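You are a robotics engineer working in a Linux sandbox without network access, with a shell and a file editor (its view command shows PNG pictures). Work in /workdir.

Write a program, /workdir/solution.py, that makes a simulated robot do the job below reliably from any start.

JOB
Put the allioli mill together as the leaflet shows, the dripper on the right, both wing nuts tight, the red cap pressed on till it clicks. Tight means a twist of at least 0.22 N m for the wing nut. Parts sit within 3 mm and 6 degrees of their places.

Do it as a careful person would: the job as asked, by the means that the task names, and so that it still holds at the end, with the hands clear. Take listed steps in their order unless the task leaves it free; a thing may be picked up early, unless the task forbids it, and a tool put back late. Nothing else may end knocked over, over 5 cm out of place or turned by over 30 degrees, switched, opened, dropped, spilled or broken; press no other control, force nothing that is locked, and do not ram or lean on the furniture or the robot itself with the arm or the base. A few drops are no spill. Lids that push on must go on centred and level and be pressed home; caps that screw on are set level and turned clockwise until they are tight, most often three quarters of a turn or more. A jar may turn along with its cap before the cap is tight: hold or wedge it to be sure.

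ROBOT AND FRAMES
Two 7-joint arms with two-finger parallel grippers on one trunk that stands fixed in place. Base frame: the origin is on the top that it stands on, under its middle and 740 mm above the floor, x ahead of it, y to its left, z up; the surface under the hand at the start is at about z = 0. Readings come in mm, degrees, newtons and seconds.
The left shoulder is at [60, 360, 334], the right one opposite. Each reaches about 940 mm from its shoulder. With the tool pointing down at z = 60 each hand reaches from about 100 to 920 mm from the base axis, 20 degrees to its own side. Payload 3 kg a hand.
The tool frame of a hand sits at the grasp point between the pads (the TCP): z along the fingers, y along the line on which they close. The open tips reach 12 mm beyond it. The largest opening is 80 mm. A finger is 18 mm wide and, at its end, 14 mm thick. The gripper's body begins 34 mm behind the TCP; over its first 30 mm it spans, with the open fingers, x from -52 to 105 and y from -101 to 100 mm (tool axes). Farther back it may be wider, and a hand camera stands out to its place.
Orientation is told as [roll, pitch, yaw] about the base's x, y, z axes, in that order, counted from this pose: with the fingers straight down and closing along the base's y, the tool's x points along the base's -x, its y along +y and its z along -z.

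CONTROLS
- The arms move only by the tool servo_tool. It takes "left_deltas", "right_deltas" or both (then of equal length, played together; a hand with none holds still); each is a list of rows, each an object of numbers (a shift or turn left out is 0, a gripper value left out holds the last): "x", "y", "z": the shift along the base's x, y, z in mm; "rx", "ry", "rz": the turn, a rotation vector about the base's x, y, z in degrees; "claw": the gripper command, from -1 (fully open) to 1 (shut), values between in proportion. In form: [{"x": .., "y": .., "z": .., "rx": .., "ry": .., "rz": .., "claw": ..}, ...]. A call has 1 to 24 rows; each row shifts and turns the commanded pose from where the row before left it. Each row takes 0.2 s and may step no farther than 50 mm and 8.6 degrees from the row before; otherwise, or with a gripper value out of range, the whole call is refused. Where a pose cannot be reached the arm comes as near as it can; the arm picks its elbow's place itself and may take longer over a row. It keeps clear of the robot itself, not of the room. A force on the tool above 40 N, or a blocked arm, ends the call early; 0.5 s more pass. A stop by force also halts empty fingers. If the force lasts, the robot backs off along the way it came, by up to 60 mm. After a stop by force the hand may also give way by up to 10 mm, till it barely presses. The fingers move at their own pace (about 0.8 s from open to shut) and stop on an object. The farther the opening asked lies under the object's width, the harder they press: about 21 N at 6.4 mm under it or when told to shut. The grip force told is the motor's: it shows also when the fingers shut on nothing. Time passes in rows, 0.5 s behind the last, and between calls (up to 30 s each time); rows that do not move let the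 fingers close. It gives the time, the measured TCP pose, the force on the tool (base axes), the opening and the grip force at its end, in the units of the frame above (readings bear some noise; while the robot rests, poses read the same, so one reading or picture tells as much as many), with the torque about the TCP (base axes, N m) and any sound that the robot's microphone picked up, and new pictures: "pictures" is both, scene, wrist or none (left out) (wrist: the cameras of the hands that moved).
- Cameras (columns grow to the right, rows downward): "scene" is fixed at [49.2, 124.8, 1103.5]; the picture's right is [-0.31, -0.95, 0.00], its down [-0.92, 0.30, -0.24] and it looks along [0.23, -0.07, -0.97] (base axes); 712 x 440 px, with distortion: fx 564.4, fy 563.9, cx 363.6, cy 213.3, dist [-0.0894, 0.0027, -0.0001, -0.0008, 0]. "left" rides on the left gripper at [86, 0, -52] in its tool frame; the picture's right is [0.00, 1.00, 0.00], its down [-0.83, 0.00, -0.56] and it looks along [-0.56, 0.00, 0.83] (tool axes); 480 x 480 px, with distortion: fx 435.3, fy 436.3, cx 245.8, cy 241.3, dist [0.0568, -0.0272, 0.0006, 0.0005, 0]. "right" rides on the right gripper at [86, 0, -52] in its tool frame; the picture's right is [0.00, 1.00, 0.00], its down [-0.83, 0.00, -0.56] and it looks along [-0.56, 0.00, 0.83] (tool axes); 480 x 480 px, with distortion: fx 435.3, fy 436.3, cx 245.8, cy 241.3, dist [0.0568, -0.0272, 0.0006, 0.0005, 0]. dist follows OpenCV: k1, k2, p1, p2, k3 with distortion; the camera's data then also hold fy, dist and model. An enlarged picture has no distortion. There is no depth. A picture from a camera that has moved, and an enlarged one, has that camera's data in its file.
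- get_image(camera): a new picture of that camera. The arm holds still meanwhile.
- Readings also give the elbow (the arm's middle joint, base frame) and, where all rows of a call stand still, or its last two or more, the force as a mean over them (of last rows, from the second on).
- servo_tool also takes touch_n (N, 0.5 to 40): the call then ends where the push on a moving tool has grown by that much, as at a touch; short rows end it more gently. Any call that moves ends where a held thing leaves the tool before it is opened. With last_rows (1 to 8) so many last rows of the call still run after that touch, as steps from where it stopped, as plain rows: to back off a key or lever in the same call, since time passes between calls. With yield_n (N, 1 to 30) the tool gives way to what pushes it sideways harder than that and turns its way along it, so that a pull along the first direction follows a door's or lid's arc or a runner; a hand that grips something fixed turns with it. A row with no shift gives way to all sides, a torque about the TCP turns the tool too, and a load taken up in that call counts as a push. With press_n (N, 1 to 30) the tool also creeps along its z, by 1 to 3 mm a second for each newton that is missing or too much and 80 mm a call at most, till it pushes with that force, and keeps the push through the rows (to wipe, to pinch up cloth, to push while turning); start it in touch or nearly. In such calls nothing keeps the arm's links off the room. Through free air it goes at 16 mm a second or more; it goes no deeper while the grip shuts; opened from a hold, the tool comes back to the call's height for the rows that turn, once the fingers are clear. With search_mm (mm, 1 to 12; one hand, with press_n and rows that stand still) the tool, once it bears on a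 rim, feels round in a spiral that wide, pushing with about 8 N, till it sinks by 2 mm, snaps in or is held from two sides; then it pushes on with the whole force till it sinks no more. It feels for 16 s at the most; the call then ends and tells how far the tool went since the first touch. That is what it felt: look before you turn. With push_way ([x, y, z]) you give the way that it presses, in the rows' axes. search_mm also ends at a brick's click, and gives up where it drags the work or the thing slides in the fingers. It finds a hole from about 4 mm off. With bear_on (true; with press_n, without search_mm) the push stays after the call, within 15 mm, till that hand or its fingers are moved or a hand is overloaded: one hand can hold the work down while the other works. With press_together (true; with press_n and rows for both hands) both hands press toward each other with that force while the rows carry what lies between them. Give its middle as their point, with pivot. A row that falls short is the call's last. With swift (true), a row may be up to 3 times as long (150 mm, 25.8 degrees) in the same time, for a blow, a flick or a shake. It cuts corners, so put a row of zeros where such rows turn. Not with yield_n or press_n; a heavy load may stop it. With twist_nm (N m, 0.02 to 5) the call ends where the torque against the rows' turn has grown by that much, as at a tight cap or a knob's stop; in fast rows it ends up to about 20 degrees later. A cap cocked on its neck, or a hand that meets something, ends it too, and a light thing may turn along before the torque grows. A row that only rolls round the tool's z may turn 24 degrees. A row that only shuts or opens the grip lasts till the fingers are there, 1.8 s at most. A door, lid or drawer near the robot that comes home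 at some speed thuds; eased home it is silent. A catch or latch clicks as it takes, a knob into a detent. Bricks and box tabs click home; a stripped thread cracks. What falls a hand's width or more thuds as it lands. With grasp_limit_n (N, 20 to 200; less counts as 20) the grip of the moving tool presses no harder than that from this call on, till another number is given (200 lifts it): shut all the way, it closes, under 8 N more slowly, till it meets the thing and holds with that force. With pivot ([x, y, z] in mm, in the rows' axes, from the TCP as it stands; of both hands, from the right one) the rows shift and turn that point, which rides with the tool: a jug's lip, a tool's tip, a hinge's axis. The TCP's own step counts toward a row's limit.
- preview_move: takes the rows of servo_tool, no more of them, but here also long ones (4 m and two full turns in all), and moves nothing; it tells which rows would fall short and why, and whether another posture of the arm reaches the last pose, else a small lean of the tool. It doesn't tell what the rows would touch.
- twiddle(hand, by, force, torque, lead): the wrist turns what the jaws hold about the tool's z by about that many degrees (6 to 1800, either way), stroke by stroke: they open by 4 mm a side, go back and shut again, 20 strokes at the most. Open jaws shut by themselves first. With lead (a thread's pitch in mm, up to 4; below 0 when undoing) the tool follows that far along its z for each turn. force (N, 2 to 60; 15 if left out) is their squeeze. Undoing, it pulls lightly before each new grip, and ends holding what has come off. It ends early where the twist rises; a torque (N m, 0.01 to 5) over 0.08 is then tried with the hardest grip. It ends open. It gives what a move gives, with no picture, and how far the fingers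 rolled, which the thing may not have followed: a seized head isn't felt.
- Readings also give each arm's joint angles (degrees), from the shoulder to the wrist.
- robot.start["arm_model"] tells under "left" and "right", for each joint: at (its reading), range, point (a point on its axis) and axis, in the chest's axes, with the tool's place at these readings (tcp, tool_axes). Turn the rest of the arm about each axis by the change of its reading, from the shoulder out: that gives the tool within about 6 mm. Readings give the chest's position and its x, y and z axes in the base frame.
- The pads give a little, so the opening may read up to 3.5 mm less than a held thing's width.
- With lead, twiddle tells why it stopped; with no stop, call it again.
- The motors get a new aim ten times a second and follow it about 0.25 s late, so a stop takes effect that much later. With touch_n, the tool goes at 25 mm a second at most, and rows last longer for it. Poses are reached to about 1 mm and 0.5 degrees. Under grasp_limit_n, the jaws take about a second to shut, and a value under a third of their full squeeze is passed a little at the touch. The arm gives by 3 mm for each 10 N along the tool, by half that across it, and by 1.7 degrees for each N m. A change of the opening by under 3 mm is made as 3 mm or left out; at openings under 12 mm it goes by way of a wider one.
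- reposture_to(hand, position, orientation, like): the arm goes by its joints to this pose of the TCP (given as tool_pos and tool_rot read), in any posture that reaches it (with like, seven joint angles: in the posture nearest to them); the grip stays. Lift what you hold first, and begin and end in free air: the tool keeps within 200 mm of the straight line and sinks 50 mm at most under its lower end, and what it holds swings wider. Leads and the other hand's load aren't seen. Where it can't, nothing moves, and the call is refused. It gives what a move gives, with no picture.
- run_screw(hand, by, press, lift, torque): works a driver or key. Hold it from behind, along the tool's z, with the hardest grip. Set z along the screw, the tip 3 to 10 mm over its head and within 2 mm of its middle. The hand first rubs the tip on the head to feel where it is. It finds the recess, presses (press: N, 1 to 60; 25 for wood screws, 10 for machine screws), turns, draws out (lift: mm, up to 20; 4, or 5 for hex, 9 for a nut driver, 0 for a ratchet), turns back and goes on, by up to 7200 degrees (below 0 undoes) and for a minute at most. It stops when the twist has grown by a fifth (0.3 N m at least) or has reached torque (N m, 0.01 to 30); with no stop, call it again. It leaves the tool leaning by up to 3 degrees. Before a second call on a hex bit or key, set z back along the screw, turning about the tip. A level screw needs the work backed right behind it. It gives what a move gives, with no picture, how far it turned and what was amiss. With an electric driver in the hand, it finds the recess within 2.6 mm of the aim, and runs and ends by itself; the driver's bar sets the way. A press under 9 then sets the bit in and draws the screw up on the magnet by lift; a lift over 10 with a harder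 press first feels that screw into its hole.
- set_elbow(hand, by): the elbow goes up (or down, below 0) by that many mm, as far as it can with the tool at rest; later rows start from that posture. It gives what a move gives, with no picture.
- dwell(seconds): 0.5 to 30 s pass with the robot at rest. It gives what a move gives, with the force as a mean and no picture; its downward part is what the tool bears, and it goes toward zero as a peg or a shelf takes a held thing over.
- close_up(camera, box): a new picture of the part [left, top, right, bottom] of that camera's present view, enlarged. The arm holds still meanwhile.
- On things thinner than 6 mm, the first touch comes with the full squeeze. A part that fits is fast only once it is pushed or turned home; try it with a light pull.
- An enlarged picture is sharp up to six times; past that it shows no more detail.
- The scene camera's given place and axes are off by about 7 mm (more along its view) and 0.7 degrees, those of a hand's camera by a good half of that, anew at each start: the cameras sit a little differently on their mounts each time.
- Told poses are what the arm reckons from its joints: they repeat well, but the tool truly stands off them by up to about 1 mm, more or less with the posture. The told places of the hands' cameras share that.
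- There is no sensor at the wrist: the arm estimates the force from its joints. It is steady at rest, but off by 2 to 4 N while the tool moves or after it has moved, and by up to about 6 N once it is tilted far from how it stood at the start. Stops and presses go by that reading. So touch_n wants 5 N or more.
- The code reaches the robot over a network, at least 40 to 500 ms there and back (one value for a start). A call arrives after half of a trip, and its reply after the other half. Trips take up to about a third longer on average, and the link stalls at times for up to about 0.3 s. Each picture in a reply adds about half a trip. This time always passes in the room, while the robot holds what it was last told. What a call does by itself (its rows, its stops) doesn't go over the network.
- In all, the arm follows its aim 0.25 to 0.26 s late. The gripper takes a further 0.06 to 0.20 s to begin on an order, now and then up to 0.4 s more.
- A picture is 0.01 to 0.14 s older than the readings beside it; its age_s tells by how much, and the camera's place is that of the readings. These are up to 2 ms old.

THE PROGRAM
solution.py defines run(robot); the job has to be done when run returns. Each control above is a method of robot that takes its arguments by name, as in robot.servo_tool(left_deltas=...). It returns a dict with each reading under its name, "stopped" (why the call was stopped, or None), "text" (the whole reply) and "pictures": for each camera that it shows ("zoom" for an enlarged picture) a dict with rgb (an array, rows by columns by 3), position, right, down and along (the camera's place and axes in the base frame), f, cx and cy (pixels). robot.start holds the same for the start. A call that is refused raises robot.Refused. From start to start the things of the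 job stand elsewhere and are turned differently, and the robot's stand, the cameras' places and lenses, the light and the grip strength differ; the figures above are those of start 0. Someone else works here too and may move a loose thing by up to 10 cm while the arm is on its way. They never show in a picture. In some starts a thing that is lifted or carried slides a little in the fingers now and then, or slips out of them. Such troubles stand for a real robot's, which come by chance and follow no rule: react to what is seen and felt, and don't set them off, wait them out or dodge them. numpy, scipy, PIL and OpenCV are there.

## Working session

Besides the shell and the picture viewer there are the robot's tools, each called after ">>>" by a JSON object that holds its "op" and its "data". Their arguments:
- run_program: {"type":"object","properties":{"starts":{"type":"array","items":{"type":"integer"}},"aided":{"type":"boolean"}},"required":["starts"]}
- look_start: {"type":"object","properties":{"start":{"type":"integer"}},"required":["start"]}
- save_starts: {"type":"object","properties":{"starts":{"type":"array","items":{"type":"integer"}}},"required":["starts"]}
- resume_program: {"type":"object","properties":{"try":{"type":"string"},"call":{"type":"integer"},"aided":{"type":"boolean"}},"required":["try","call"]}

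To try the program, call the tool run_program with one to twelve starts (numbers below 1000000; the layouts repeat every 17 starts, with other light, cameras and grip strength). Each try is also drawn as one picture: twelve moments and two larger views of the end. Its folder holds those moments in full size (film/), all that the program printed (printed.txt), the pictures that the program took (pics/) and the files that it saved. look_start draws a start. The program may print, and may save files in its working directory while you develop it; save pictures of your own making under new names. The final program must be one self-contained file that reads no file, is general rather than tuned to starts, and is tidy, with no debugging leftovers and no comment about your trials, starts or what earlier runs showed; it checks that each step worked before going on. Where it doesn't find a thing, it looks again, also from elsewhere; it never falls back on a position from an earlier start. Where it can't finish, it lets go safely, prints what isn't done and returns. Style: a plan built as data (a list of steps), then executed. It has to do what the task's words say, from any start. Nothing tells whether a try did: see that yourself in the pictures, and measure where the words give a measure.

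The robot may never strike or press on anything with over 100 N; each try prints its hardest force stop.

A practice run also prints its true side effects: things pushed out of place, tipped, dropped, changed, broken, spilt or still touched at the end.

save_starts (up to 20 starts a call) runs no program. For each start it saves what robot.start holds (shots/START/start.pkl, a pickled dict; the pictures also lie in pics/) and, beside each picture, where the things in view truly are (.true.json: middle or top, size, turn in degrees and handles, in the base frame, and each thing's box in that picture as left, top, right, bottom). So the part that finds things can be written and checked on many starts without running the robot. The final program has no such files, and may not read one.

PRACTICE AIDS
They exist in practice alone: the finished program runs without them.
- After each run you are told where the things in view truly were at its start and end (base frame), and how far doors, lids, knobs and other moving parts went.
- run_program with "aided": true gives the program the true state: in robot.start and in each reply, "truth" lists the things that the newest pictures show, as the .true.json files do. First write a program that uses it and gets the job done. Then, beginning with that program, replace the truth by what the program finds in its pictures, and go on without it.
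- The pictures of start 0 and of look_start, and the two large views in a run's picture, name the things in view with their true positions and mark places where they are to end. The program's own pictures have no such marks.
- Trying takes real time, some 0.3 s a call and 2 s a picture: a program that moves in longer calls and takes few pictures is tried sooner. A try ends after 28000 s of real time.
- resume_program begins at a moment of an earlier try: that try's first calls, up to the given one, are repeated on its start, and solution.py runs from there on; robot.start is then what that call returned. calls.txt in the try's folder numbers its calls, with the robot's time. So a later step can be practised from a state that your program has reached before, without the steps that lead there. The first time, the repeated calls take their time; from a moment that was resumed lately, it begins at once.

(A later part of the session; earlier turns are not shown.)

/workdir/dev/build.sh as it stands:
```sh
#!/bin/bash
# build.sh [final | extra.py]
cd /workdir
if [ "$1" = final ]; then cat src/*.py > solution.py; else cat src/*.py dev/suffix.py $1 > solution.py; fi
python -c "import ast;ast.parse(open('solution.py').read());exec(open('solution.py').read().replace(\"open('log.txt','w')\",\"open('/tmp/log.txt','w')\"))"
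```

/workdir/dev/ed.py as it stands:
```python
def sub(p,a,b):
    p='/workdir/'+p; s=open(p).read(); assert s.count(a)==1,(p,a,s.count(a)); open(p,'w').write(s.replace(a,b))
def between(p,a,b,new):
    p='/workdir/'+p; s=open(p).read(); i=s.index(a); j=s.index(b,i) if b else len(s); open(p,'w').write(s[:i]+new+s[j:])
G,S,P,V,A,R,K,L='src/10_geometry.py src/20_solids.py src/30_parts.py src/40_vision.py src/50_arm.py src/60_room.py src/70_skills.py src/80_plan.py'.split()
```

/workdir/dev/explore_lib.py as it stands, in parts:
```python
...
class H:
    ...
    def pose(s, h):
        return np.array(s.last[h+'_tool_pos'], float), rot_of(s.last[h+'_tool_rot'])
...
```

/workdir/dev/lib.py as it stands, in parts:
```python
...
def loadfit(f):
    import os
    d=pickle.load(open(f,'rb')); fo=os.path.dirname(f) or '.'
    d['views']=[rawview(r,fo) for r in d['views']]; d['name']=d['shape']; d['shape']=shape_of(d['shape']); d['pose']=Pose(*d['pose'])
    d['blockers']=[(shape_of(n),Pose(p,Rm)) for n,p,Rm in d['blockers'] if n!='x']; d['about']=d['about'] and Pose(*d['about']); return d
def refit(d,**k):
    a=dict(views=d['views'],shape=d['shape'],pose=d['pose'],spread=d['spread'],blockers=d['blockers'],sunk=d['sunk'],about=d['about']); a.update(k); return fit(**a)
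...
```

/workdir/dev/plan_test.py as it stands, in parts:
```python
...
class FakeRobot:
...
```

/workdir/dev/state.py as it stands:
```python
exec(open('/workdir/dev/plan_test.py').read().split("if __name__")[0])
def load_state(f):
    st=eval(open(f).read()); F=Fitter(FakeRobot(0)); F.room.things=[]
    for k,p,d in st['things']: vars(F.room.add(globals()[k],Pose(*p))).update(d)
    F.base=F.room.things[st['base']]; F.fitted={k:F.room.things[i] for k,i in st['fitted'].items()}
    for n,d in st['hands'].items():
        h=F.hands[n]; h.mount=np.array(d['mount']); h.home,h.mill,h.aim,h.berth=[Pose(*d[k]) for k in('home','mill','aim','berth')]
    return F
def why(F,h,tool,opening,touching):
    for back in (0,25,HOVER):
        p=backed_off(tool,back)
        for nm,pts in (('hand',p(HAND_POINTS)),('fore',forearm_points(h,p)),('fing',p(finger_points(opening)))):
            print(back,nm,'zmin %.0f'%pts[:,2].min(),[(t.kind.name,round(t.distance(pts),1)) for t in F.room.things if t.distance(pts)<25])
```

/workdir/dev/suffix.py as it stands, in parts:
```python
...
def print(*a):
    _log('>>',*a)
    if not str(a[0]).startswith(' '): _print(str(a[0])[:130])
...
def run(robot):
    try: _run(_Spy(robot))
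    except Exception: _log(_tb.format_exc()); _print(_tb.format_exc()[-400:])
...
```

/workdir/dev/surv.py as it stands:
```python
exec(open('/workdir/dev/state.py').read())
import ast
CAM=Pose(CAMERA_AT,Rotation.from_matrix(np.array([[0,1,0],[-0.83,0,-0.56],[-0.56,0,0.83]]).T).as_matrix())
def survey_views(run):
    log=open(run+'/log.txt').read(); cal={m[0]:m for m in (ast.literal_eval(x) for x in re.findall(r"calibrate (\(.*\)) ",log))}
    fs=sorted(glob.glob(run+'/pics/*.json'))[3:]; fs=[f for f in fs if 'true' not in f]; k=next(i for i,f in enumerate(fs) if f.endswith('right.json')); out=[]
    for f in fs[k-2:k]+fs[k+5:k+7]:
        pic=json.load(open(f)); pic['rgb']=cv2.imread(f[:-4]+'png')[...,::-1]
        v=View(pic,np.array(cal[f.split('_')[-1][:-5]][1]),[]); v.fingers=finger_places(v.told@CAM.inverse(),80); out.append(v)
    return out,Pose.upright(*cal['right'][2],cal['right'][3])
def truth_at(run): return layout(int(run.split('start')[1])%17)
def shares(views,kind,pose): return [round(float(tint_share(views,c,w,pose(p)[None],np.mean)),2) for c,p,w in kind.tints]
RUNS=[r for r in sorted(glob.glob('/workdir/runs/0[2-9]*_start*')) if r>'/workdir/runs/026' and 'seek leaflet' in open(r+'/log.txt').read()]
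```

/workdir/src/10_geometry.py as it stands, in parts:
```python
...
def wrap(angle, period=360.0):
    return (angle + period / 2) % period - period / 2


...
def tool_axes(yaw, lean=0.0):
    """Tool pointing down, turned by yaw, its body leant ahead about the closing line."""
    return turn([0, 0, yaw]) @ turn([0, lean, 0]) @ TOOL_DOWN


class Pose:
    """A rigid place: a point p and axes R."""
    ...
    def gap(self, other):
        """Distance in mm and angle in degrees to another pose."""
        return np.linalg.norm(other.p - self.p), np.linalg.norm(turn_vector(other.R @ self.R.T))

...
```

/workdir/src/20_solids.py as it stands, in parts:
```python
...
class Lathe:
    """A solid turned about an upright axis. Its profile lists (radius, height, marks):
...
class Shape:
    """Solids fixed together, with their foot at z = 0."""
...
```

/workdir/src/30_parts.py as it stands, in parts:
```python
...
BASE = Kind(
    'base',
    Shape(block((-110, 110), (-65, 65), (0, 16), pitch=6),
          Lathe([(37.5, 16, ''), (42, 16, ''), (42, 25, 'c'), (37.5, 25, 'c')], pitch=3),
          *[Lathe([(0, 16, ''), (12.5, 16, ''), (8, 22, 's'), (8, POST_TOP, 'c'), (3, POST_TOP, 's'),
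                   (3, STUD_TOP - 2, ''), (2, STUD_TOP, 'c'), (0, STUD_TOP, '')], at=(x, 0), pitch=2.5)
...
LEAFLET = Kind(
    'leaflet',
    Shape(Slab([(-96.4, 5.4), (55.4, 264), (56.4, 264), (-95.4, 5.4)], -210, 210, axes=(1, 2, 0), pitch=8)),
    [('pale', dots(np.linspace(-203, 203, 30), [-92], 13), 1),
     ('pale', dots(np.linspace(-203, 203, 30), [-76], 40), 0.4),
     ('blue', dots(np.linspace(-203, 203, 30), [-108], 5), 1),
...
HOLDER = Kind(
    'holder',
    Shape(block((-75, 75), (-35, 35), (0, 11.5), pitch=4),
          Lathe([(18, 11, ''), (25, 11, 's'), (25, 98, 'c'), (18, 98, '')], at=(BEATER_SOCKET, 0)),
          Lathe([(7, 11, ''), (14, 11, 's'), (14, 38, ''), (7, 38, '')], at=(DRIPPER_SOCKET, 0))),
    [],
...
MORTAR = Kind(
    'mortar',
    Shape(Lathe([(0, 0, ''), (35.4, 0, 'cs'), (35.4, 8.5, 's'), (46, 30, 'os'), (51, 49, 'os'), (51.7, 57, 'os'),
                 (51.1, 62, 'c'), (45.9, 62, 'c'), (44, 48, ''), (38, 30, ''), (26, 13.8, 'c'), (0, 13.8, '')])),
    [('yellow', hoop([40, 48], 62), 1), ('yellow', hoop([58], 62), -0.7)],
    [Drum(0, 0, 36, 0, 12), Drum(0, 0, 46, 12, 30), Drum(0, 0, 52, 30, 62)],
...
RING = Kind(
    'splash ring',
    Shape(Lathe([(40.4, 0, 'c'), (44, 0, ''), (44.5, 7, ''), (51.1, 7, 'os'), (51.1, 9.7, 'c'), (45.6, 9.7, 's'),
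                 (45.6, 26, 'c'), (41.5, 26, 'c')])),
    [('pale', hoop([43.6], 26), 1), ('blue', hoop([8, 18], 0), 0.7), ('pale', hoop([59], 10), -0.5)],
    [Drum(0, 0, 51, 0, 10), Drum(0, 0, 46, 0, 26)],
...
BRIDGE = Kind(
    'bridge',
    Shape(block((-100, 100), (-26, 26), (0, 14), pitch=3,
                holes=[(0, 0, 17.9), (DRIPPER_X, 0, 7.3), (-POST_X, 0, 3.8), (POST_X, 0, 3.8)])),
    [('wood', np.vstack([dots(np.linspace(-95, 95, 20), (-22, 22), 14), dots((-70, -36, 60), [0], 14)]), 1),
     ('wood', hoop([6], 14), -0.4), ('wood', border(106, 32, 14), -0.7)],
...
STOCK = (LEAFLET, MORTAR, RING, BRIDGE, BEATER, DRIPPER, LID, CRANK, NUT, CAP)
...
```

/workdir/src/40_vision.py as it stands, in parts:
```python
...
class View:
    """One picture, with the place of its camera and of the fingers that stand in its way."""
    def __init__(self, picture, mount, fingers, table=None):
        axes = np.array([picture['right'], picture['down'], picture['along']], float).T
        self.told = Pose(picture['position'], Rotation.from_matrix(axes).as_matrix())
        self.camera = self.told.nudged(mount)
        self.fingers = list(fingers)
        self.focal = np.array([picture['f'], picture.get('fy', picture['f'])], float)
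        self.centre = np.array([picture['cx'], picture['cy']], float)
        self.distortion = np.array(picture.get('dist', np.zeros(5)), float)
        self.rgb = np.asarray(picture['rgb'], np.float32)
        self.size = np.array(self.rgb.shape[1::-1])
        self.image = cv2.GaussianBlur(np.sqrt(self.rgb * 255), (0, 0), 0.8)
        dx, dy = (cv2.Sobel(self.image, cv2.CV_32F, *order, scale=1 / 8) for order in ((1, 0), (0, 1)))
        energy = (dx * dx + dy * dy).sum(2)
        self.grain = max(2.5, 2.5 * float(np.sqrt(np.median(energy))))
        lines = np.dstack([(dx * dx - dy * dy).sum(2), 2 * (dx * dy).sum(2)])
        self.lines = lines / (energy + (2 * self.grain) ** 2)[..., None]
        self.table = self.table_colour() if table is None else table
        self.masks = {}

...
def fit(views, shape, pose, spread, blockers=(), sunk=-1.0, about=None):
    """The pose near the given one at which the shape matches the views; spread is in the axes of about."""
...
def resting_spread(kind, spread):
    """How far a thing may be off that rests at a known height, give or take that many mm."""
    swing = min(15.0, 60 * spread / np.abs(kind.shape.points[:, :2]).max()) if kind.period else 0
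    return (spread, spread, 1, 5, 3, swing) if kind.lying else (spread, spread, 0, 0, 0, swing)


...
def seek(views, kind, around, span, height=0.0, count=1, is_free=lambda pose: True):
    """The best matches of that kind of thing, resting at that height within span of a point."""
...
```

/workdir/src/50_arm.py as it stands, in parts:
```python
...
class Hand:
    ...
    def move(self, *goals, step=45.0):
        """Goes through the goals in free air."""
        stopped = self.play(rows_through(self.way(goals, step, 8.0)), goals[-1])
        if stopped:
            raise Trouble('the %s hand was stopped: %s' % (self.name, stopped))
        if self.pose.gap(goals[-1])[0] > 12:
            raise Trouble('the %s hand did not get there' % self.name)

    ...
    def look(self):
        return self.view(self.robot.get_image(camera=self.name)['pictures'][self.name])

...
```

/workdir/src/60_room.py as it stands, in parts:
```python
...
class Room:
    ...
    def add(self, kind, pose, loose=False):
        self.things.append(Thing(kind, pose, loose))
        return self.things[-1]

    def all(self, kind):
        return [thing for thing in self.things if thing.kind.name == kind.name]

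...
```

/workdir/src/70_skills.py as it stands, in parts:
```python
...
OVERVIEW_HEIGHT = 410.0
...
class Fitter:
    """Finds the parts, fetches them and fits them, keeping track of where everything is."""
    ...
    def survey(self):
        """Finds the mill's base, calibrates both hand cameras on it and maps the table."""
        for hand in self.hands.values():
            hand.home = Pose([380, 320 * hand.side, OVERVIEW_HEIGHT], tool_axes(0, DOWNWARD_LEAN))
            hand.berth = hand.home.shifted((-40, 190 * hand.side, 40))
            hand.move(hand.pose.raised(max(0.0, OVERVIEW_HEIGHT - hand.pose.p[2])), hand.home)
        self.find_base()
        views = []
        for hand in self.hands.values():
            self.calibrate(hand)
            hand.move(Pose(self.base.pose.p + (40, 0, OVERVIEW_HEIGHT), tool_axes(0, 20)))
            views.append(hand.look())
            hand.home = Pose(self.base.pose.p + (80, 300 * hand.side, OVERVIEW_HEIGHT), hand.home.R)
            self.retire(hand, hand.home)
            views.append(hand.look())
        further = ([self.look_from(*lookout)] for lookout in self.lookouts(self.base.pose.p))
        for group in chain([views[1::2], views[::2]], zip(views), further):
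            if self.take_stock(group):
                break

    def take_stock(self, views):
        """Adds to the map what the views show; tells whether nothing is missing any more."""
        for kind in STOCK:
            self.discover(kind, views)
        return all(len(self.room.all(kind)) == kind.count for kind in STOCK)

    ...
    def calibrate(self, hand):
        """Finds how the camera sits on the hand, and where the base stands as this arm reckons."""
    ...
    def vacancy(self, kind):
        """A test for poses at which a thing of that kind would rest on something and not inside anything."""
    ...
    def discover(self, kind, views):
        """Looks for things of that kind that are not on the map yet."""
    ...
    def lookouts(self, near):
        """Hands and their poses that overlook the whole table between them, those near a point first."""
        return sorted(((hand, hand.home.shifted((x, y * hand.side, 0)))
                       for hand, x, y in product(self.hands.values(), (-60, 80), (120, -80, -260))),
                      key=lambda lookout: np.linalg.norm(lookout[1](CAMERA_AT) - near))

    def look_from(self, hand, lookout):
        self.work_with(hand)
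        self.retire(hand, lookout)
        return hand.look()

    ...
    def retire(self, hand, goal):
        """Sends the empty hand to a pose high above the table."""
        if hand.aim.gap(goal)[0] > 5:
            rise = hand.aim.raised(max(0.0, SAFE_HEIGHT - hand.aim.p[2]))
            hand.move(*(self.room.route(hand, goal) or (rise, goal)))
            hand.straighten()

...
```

```bash
cd /workdir; cat > /tmp/t.py <<'E'
exec(open('/workdir/dev/surv.py').read())
from multiprocessing import Pool
_init=View.__init__; W=[1.0]
def init(self,picture,mount,fingers,table=None):
    _init(self,picture,mount,fingers,table)
    if W[0]==1: return
    im=self.image; m=im.mean(2,keepdims=True); self.image=np.ascontiguousarray(m+W[0]*(im-m))
    dx, dy = (cv2.Sobel(self.image, cv2.CV_32F, *order, scale=1 / 8) for order in ((1, 0), (0, 1)))
    energy = (dx * dx + dy * dy).sum(2)
    self.grain = max(2.5, 2.5 * float(np.sqrt(np.median(energy))))
    lines = np.dstack([(dx * dx - dy * dy).sum(2), 2 * (dx * dy).sum(2)])
    self.lines = lines / (energy + (2 * self.grain) ** 2)[..., None]
View.__init__=init
def one(run):
    out={}
    for w in (1.0,1.6,2.5):
        W[0]=w; views,base=survey_views(run); T=truth_at(run)
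        for k in STOCK[1:]:
            for th in T.room.all(k):
                v=views[1] if k in (MORTAR,RING,BRIDGE) else views[3]
                m=fit([v],k.shape,th.pose,resting_spread(k,4),sunk=k.sunk)
                if m.seen>30: out.setdefault((k.name,w),[]).append((m.support,m.pose.gap(th.pose)[0],v.grain))
    return out
R_={}
runs=list({r.split('start')[1]:r for r in RUNS}.values())
with Pool(2) as p:
    for o in p.imap(one,runs):
        for k,v in o.items(): R_.setdefault(k,[]).extend(v)
for k in sorted(R_):
    a=np.array(R_[k]); print(k,len(a),'sup min %.2f p10 %.2f med %.2f'%(a[:,0].min(),np.percentile(a[:,0],10),np.median(a[:,0])),'err med %.2f'%np.median(a[:,1]),'grain max %.1f'%a[:,2].max())
E
OMP_NUM_THREADS=1 python /tmp/t.py
```

```text
('beater', 1.0) 20 sup min 0.83 p10 0.86 med 0.88 err med 1.09 grain max 4.1
('beater', 1.6) 20 sup min 0.83 p10 0.88 med 0.90 err med 1.07 grain max 4.5
('beater', 2.5) 20 sup min 0.83 p10 0.89 med 0.91 err med 1.04 grain max 5.4
('bridge', 1.0) 20 sup min 0.72 p10 0.77 med 0.81 err med 1.25 grain max 4.0
('bridge', 1.6) 20 sup min 0.70 p10 0.77 med 0.81 err med 1.27 grain max 4.4
('bridge', 2.5) 20 sup min 0.68 p10 0.75 med 0.81 err med 1.25 grain max 5.2
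('crank', 1.0) 20 sup min 0.74 p10 0.75 med 0.82 err med 1.21 grain max 4.1
('crank', 1.6) 20 sup min 0.74 p10 0.78 med 0.83 err med 1.18 grain max 4.5
('crank', 2.5) 20 sup min 0.75 p10 0.78 med 0.84 err med 1.20 grain max 5.4
('dripper', 1.0) 20 sup min 0.82 p10 0.87 med 0.96 err med 1.16 grain max 4.1
('dripper', 1.6) 20 sup min 0.80 p10 0.86 med 0.96 err med 1.20 grain max 4.5
('dripper', 2.5) 20 sup min 0.79 p10 0.83 med 0.94 err med 1.27 grain max 5.4
('dripper lid', 1.0) 20 sup min 0.52 p10 0.70 med 0.87 err med 1.11 grain max 4.1
('dripper lid', 1.6) 20 sup min 0.82 p10 0.88 med 0.94 err med 1.09 grain max 4.5
('dripper lid', 2.5) 20 sup min 0.89 p10 0.90 med 0.94 err med 1.07 grain max 5.4
('mortar', 1.0) 19 sup min 0.83 p10 0.86 med 0.90 err med 1.28 grain max 4.0
('mortar', 1.6) 19 sup min 0.80 p10 0.86 med 0.91 err med 1.26 grain max 4.4
('mortar', 2.5) 19 sup min 0.76 p10 0.81 med 0.88 err med 1.22 grain max 5.2
('red cap', 1.0) 20 sup min 0.66 p10 0.70 med 0.79 err med 1.41 grain max 4.1
('red cap', 1.6) 20 sup min 0.63 p10 0.65 med 0.73 err med 1.23 grain max 4.5
('red cap', 2.5) 20 sup min 0.63 p10 0.63 med 0.70 err med 1.23 grain max 5.4
('splash ring', 1.0) 19 sup min 0.77 p10 0.88 med 0.92 err med 1.13 grain max 4.0
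('splash ring', 1.6) 19 sup min 0.78 p10 0.89 med 0.93 err med 1.13 grain max 4.4
('splash ring', 2.5) 19 sup min 0.80 p10 0.89 med 0.93 err med 1.13 grain max 5.2
('wing nut', 1.0) 38 sup min 0.79 p10 0.83 med 0.88 err med 1.14 grain max 4.1
('wing nut', 1.6) 38 sup min 0.81 p10 0.83 med 0.88 err med 1.11 grain max 4.5
('wing nut', 2.5) 38 sup min 0.78 p10 0.83 med 0.87 err med 1.08 grain max 5.4
```

```bash
cd /workdir; cat > /tmp/t2.py <<'E'
exec(open('/tmp/t.py').read().split('def one')[0])
CAP2=Shape(Lathe([(3.5, 0, 'c'), (9, 0, 'cs'), (9, 14, 'cs'), (6, 17, 'o'), (0, 17, ''), (0, 10, ''), (3.5, 10, '')],pitch=1))
def one(f):
    out=[]
    for w in (1.0,1.5):
        W[0]=w; d=loadfit(f); out.append(refit(d))
        if out[0].support<0.55: return None
    if d['name']=='CAP': out.append(refit(d,shape=CAP2))
    k=globals()[d['name']]; a,b=out[:2]
    return d['name'],len(d['views']),a.support,b.support,out[-1].support,a.pose.gap(b.pose)[0],a.pose.gap(out[-1].pose)[0],f
fs=[f for f in sorted(glob.glob('/workdir/runs/034_start*/f*.pkl'))][::2]; print(len(fs))
R_={}
with Pool(2) as p:
    for o in p.imap(one,fs):
        if o: R_.setdefault(o[:2],[]).append(o[2:7])
for k in sorted(R_):
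    a=np.array(R_[k]); print(k,len(a),'min',a[:,:3].min(0).round(2),'med',np.median(a[:,:3],0).round(2),'move med %.2f max %.2f %.2f'%(np.median(a[:,3]),a[:,3].max(),a[:,4].max()))
E
OMP_NUM_THREADS=1 timeout 570 python /tmp/t2.py
```

```text
669multiprocessing.pool.RemoteTraceback: 
"""
Traceback (most recent call last):
  File "/tmp/t2.py", line 6, in one
    W[0]=w; d=loadfit(f); out.append(refit(d))
              ~~~~~~~^^^
  File "<string>", line 32, in loadfit
  File "<string>", line 28, in shape_of
KeyError: 'x'
"""

The above exception was the direct cause of the following exception:

Traceback (most recent call last):
  File "/tmp/t2.py", line 14, in <module>
    for o in p.imap(one,fs):
             ~~~~~~^^^^^^^^
KeyError: 'x'
```

```bash
cd /workdir; sed -i "s/^def one(f):/def one(f):\n    if pickle.load(open(f,'rb'))['shape']=='x': return None/" /tmp/t2.py; OMP_NUM_THREADS=1 timeout 570 python /tmp/t2.py
```

```text
669
('BASE', 2) 18 min [0.68 0.67 0.67] med [0.85 0.84 0.84] move med 0.01 max 0.04 0.04
('BEATER', 1) 48 min [0.73 0.76 0.76] med [0.86 0.88 0.88] move med 0.02 max 0.07 0.07
('BEATER', 2) 37 min [0.57 0.57 0.57] med [0.89 0.9  0.9 ] move med 0.01 max 0.07 0.07
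('BRIDGE', 1) 28 min [0.59 0.53 0.53] med [0.88 0.88 0.88] move med 0.01 max 1.13 1.13
('BRIDGE', 2) 11 min [0.67 0.68 0.68] med [0.91 0.91 0.91] move med 0.01 max 0.03 0.03
('CAP', 1) 63 min [0.63 0.63 0.74] med [0.84 0.81 0.92] move med 0.05 max 0.19 0.49
('CAP', 2) 8 min [0.9  0.91 0.91] med [0.93 0.94 0.93] move med 0.02 max 0.08 0.55
('CRANK', 1) 57 min [0.63 0.63 0.63] med [0.84 0.85 0.85] move med 0.03 max 0.20 0.20
('CRANK', 2) 8 min [0.67 0.67 0.67] med [0.74 0.75 0.75] move med 0.03 max 0.50 0.50
('DRIPPER', 1) 34 min [0.8 0.8 0.8] med [0.95 0.95 0.95] move med 0.02 max 0.16 0.16
('DRIPPER', 2) 13 min [0.74 0.74 0.74] med [0.91 0.92 0.92] move med 0.01 max 0.02 0.02
('HOLDER', 1) 35 min [0.57 0.62 0.62] med [0.91 0.95 0.95] move med 0.08 max 0.63 0.63
('LID', 1) 43 min [0.62 0.82 0.82] med [0.88 0.91 0.91] move med 0.03 max 0.16 0.16
('LID', 2) 4 min [0.87 0.87 0.87] med [0.9  0.89 0.89] move med 0.02 max 0.02 0.02
('MORTAR', 1) 21 min [0.65 0.64 0.64] med [0.89 0.9  0.9 ] move med 0.03 max 0.22 0.22
('MORTAR', 2) 12 min [0.74 0.76 0.76] med [0.79 0.79 0.79] move med 0.03 max 0.33 0.33
('NUT', 1) 78 min [0.66 0.66 0.66] med [0.89 0.89 0.89] move med 0.03 max 0.44 0.44
('NUT', 2) 26 min [0.56 0.57 0.57] med [0.74 0.75 0.75] move med 0.03 max 0.19 0.19
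('RING', 1) 23 min [0.73 0.72 0.72] med [0.89 0.89 0.89] move med 0.01 max 0.37 0.37
('RING', 2) 6 min [0.89 0.86 0.86] med [0.93 0.93 0.93] move med 0.02 max 0.04 0.04
```

```bash
cd /workdir; python - <<'E'
exec(open('dev/ed.py').read())
sub(V,'''        self.image = cv2.GaussianBlur(np.sqrt(self.rgb * 255), (0, 0), 0.8)
''','''        smooth = cv2.GaussianBlur(np.sqrt(self.rgb * 255), (0, 0), 0.8)
        self.image = 1.5 * smooth - 0.5 * smooth.mean(2, keepdims=True)  # colour counts for more than shade
''')
between(K,"        views = []\n        for hand in self.hands.values():\n            self.calibrate(hand)","    def take_stock",'''        middles, sides = [], []
        for hand in self.hands.values():
            self.calibrate(hand)
            hand.move(Pose(self.base.pose.p + (40, 0, OVERVIEW_HEIGHT), tool_axes(0, 20)))
            middles.append(hand.look())
            hand.home = Pose(self.base.pose.p + (80, 300 * hand.side, OVERVIEW_HEIGHT), hand.home.R)
            self.retire(hand, hand.home)
            sides.append(hand.look())
        self.discover(LEAFLET, middles)
        further = ([self.look_from(*lookout)] for lookout in self.lookouts(self.base.pose.p))
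        for views in chain([sides, middles], zip(middles + sides), further):
            if self.take_stock(views):
                break

''')
E
dev/build.sh; cat > /tmp/t.py <<'E'
exec(open('/workdir/dev/surv.py').read())
from multiprocessing import Pool
def one(run):
    views,base=survey_views(run)
    T=truth_at(run); F=Fitter(FakeRobot(0)); F.base=F.room.add(BASE,base); t=time.time()
    ms=seek(views[::2],LEAFLET,base.p,560,0,2,F.vacancy(LEAFLET))
    F.discover(LEAFLET,views[::2])
    for i,g in enumerate(chain([views[1::2],views[::2]],zip(views))):
        ok=F.take_stock(g)
        if ok: break
    out=[]
    for k in STOCK+(HOLDER,):
        for th in T.room.all(k):
            c=F.room.all(k)
            if not c: out.append(k.name+' MISSING'); continue
            m=min(c,key=lambda x:x.pose.gap(th.pose)[0]); d=m.pose.gap(th.pose)[0]; a=wrap(m.pose.yaw-th.pose.yaw,k.period) if k.period else 0
            if d>5 or abs(a)>15: out.append('%s %.1f %.0f'%(k.name,d,a))
    return '%s %s g%d %s %s'%(run[-12:],ok,i,[(round(float(m.support),2),m.seen) for m in ms],out)
with Pool(2) as p:
    for r in p.imap(one,RUNS): print(r,flush=True)
E
OMP_NUM_THREADS=1 timeout 560 python /tmp/t.py
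```

```text
029_start102 True g0 [(0.74, 179)] []
029_start103 True g0 [(1.0, 172)] []
029_start104 True g0 [(1.0, 171)] []
029_start106 True g0 [(0.98, 202)] []
029_start108 True g0 [(0.88, 198)] []
029_start115 True g0 [(0.98, 202)] []
030_start120 True g0 [(0.99, 197), (0.6, 164)] []
030_start122 True g0 [(1.0, 180), (0.6, 176)] []
030_start123 True g0 [(0.74, 210)] []
030_start124 True g0 [(0.91, 129)] []
030_start125 True g0 [(0.98, 184)] []
030_start126 True g0 [(0.87, 160)] []
031_start127 True g0 [(0.74, 178), (0.64, 193)] []
031_start128 True g0 [(0.93, 194)] []
031_start129 True g0 [(1.0, 204)] []
031_start130 True g0 [(0.81, 184)] []
032_start127 True g0 [(0.97, 182)] []
033_start127 True g0 [(0.88, 182), (0.68, 194)] []
033_start128 True g0 [(0.75, 194)] []
033_start129 True g0 [(0.98, 203)] []
034_start127 True g0 [(0.79, 192), (0.66, 195)] ['leaflet 5.5 -1']
034_start128 True g0 [(0.75, 194)] []
034_start129 True g0 [(0.99, 213)] []
034_start130 True g0 [(0.78, 184)] []
034_start131 True g0 [(1.0, 184), (0.56, 181)] []
034_start133 True g0 [(0.97, 181)] []
034_start134 True g0 [(0.66, 174)] []
034_start135 True g0 [(0.93, 180)] []
036_start127 True g0 [(0.76, 182)] []
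036_start128 True g0 [(1.0, 193)] []
036_start129 True g0 [(0.97, 205)] []
036_start131 True g0 [(0.78, 183), (0.55, 166)] []
037_start127 True g0 [(1.0, 182), (0.67, 198)] []
037_start128 True g0 [(0.9, 194)] []
037_start133 True g0 [(0.96, 182), (0.56, 173)] []
037_start134 True g0 [(0.71, 176)] []
```

```bash
cd /workdir; cat > /tmp/t.py <<'E'
exec(open('/workdir/dev/surv.py').read())
from multiprocessing import Pool
def one(run):
    views,base=survey_views(run)
    T=truth_at(run); F=Fitter(FakeRobot(0)); F.base=F.room.add(BASE,base); tp=T.room.all(LEAFLET)[0].pose
    return '%s %s'%(run[-12:],[[(round(float(m.support),2),m.seen,round(m.pose.gap(tp)[0])) for m in seek([v],LEAFLET,base.p,560,0,2,F.vacancy(LEAFLET))] for v in views[::2]])
runs=list({r.split('start')[1]:r for r in RUNS}.values())
with Pool(2) as p:
    for r in p.imap(one,runs): print(r,flush=True)
E
OMP_NUM_THREADS=1 timeout 560 python /tmp/t.py
```

```text
029_start102 [[(0.97, 86, 4)], [(1.0, 93, 1)]]
029_start103 [[(1.0, 96, 2), (0.57, 82, 213)], [(0.97, 76, 2), (0.56, 106, 110)]]
029_start104 [[(1.0, 92, 2)], [(1.0, 79, 2)]]
029_start106 [[(0.98, 102, 2)], [(0.99, 100, 3), (0.59, 97, 111)]]
029_start108 [[(1.0, 105, 1)], [(1.0, 93, 1)]]
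029_start115 [[(0.97, 99, 0)], [(1.0, 103, 1)]]
030_start120 [[(1.0, 98, 1), (0.62, 82, 213)], [(0.97, 100, 1), (0.57, 83, 212)]]
030_start122 [[(1.0, 90, 1), (0.63, 89, 212)], [(1.0, 90, 0), (0.59, 90, 209)]]
030_start123 [[(0.98, 100, 1)], [(0.98, 106, 3)]]
030_start124 [[(0.63, 64, 1)], [(0.98, 66, 3)]]
030_start125 [[(1.0, 88, 1)], [(0.97, 96, 1)]]
030_start126 [[(1.0, 74, 1)], [(1.0, 86, 2)]]
037_start127 [[(1.0, 92, 2), (0.68, 100, 109)], [(0.99, 91, 2), (0.66, 98, 109)]]
037_start128 [[(1.0, 97, 0)], [(1.0, 97, 2)]]
036_start129 [[(1.0, 98, 1)], [(0.99, 106, 2)]]
034_start130 [[(0.99, 97, 4), (0.61, 85, 220)], [(1.0, 87, 1)]]
036_start131 [[(1.0, 92, 1), (0.64, 94, 211)], [(1.0, 90, 2), (0.68, 90, 207)]]
037_start133 [[(0.98, 81, 1)], [(0.95, 101, 1)]]
037_start134 [[(1.0, 89, 3)], [(1.0, 87, 1)]]
034_start135 [[(0.98, 100, 1), (0.6, 100, 108)], [(1.0, 81, 1)]]
```

```bash
cd /workdir; python - <<'E'
exec(open('dev/ed.py').read())
sub(K,"self.discover(LEAFLET, middles)","self.discover(LEAFLET, middles[-1:])")
E
grep -n "near the robot" runs/03*/log.txt | cut -c1-60; grep -B8 -A3 "near the robot" runs/037_start134/log.txt | cut -c1-330 | head -30
```

```text
runs/037_start134/log.txt:769:[629  1023]     servo r 7  [33
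runs/037_start134/log.txt:770:[629  1023] >> red cap: the ri
runs/037_start134/log.txt:771:[629  1023]   RECOVER; last te
[620  1012]     servo r 5 {'touch_n': 8.0} [342.4, -245.4, 55.0] [0.2, -10.1, 164.7] F [-1.1, 0.0, 0.8] Mz 0.07 op 31.7   stops so far: 1, the hardest at 40 N
[621  1015]     servo r 8 {'touch_n': 8.0} [336.6, -244.2, 16.3] [-0.3, -10.0, 165.3] F [-0.5, -0.6, -0.2] Mz -0.05 op 31.7   stops so far: 1, the hardest at 40 N
[622  1015]   fit f276 CAP p [334.8, -242.7, 0.0] yaw 0.0 tilt 0.0 d [-1.0, 0.4, 0.0] [0.0, 0.0, 0.0] sup 0.88 n 140
[623  1016]     servo r 1  [335.1, -242.9, 16.4] [-0.3, -10.0, 165.3] F [0.0, -1.4, -0.2] Mz -0.01 op 31.7   stops so far: 1, the hardest at 40 N
[624  1016]     servo r 1  [335.1, -243.0, 15.2] [-0.1, -9.5, 164.7] F [0.4, -1.2, 0.5] Mz 0.12 op 31.7   stops so far: 1, the hardest at 40 N
[625  1017]     servo r 1  [335.6, -243.2, 16.2] [0.2, -9.8, 165.1] F [-0.7, -0.4, -0.6] Mz 0.11 op 31.7   stops so far: 1, the hardest at 40 N
[626  1018]     servo r 1  [335.1, -242.8, 16.3] [0.1, -9.8, 165.1] F [-0.3, -0.7, -0.3] Mz 0.01 op 16.6   stops so far: 1, the hardest at 40 N
[627  1020]     servo r 3  [334.9, -243.0, 28.2] [0.1, -9.8, 165.1] F [-0.8, -0.3, -2.0] Mz -0.29 op 16.6   stops so far: 1, the hardest at 40 N
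[629  1023]     servo r 7  [336.2, -241.9, 91.4] [0.3, 9.0, 165.0] F [0.1, -0.6, -1.4] Mz -0.04 op 16.6  STOP stops so far: 2, the hardest at 40 N | stopped in row 7 (right hand): the arm was blocked (arm near the robot's body); the commanded pose is now the measured one
[629  1023] >> red cap: the right hand was stopped: stopped in row 7 (right hand): the arm was blocked (arm near the robot's body); the commanded pose is now the measured one
[629  1023]   RECOVER; last text: ["stopped in row 7 (right hand): the arm was blocked (arm near the robot's body); the commanded pose is now the measured one"]
[630  1024]     servo r 1  [336.2, -242.0, 91.4] [0.3, 8.9, 164.9] F [-0.1, -0.5, -1.4] Mz -0.05 op 16.6   stops so far: 2, the hardest at 40 N
[631  1025]     servo r 4 {'touch_n': 15.0} [335.7, -242.4, 103.7] [0.3, 8.9, 164.9] F [-1.0, -0.1, -2.1] Mz -0.06 op 16.6   stops so far: 2, the hardest at 40 N
[631  1025]   TRUTH [(' crank', [300.0, 26.0, 198.0], -89.0, 7), ('ub cap', [339.0, -244.0, 97.0], -80.0, 19)]
```

```bash
cd /workdir; ls runs/037_start134 | grep -v -E '^(f|p|i|c)[0-9]'; grep -n -B6 -A2 -m1 "stops so far: 1" runs/037_start134/log.txt | cut -c1-400; grep -l "stops so far" runs/03[04]*/log.txt
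```

```text
calls.txt
film
film.png
log.txt
pics
printed.txt
solution.py
state_beater.txt
state_bridge.txt
state_crank.txt
state_crank_to_the_left.txt
state_dripper.txt
state_dripper_lid.txt
state_left_wing_nut.txt
state_mortar.txt
state_red_cap.txt
state_right_wing_nut.txt
state_splash_ring.txt
676-[545   887]   fit f250 x p [444.2, 124.2, -0.9] yaw -108.0 tilt 1.3 d [-1.7, 0.4, 0.1] [-0.3, -1.5, 13.4] sup 0.17 n 388
677-[545   887]   fit f251 x p [448.6, 125.2, -0.7] yaw -52.6 tilt 3.9 d [3.7, 4.9, 0.2] [-4.8, 1.2, -21.1] sup 0.27 n 364
678-[546   889]     servo r 5 {'touch_n': 8.0} [441.1, 125.3, 51.7] [-0.2, 0.2, 103.9] F [-0.7, -1.7, -0.3] Mz 0.04 op 34.9   
679-[547   891]     servo r 8 {'touch_n': 8.0} [441.6, 124.4, 12.6] [-0.2, 0.2, 103.9] F [-0.1, -1.8, 2.3] Mz 0.15 op 34.9   
680-[548   891]   fit f252 x p [441.9, 124.8, -1.3] yaw -76.8 tilt 2.9 d [0.1, 0.1, 0.2] [0.7, 0.4, -0.7] sup 0.70 n 142
681-[549   892]     servo r 1  [441.6, 124.7, 12.5] [0.0, -0.1, 103.2] F [-1.0, -1.3, 2.4] Mz 0.21 op 34.6   
682:[550   893]     servo r 1  [441.9, 125.2, 12.4] [-0.1, -0.2, 103.2] F [0.3, -0.8, -0.4] Mz 0.09 op 33.1  STOP stops so far: 1, the hardest at 40 N | stopped in row 1 (right hand): the force on the tool passed its limit at 40 N (the readings are from after the stop); the commanded pose is now the measured one
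683-[550   893] >> crank: the crank is not between the fingers
684-[550   893]   RECOVER; last text: ['stopped in row 1 (right hand): the force on the tool passed its limit at 40 N (the readings are from after the stop); the commanded pose is now the measured one']
```

```bash
cd /workdir; dev/build.sh
```

```text
(no output)
```

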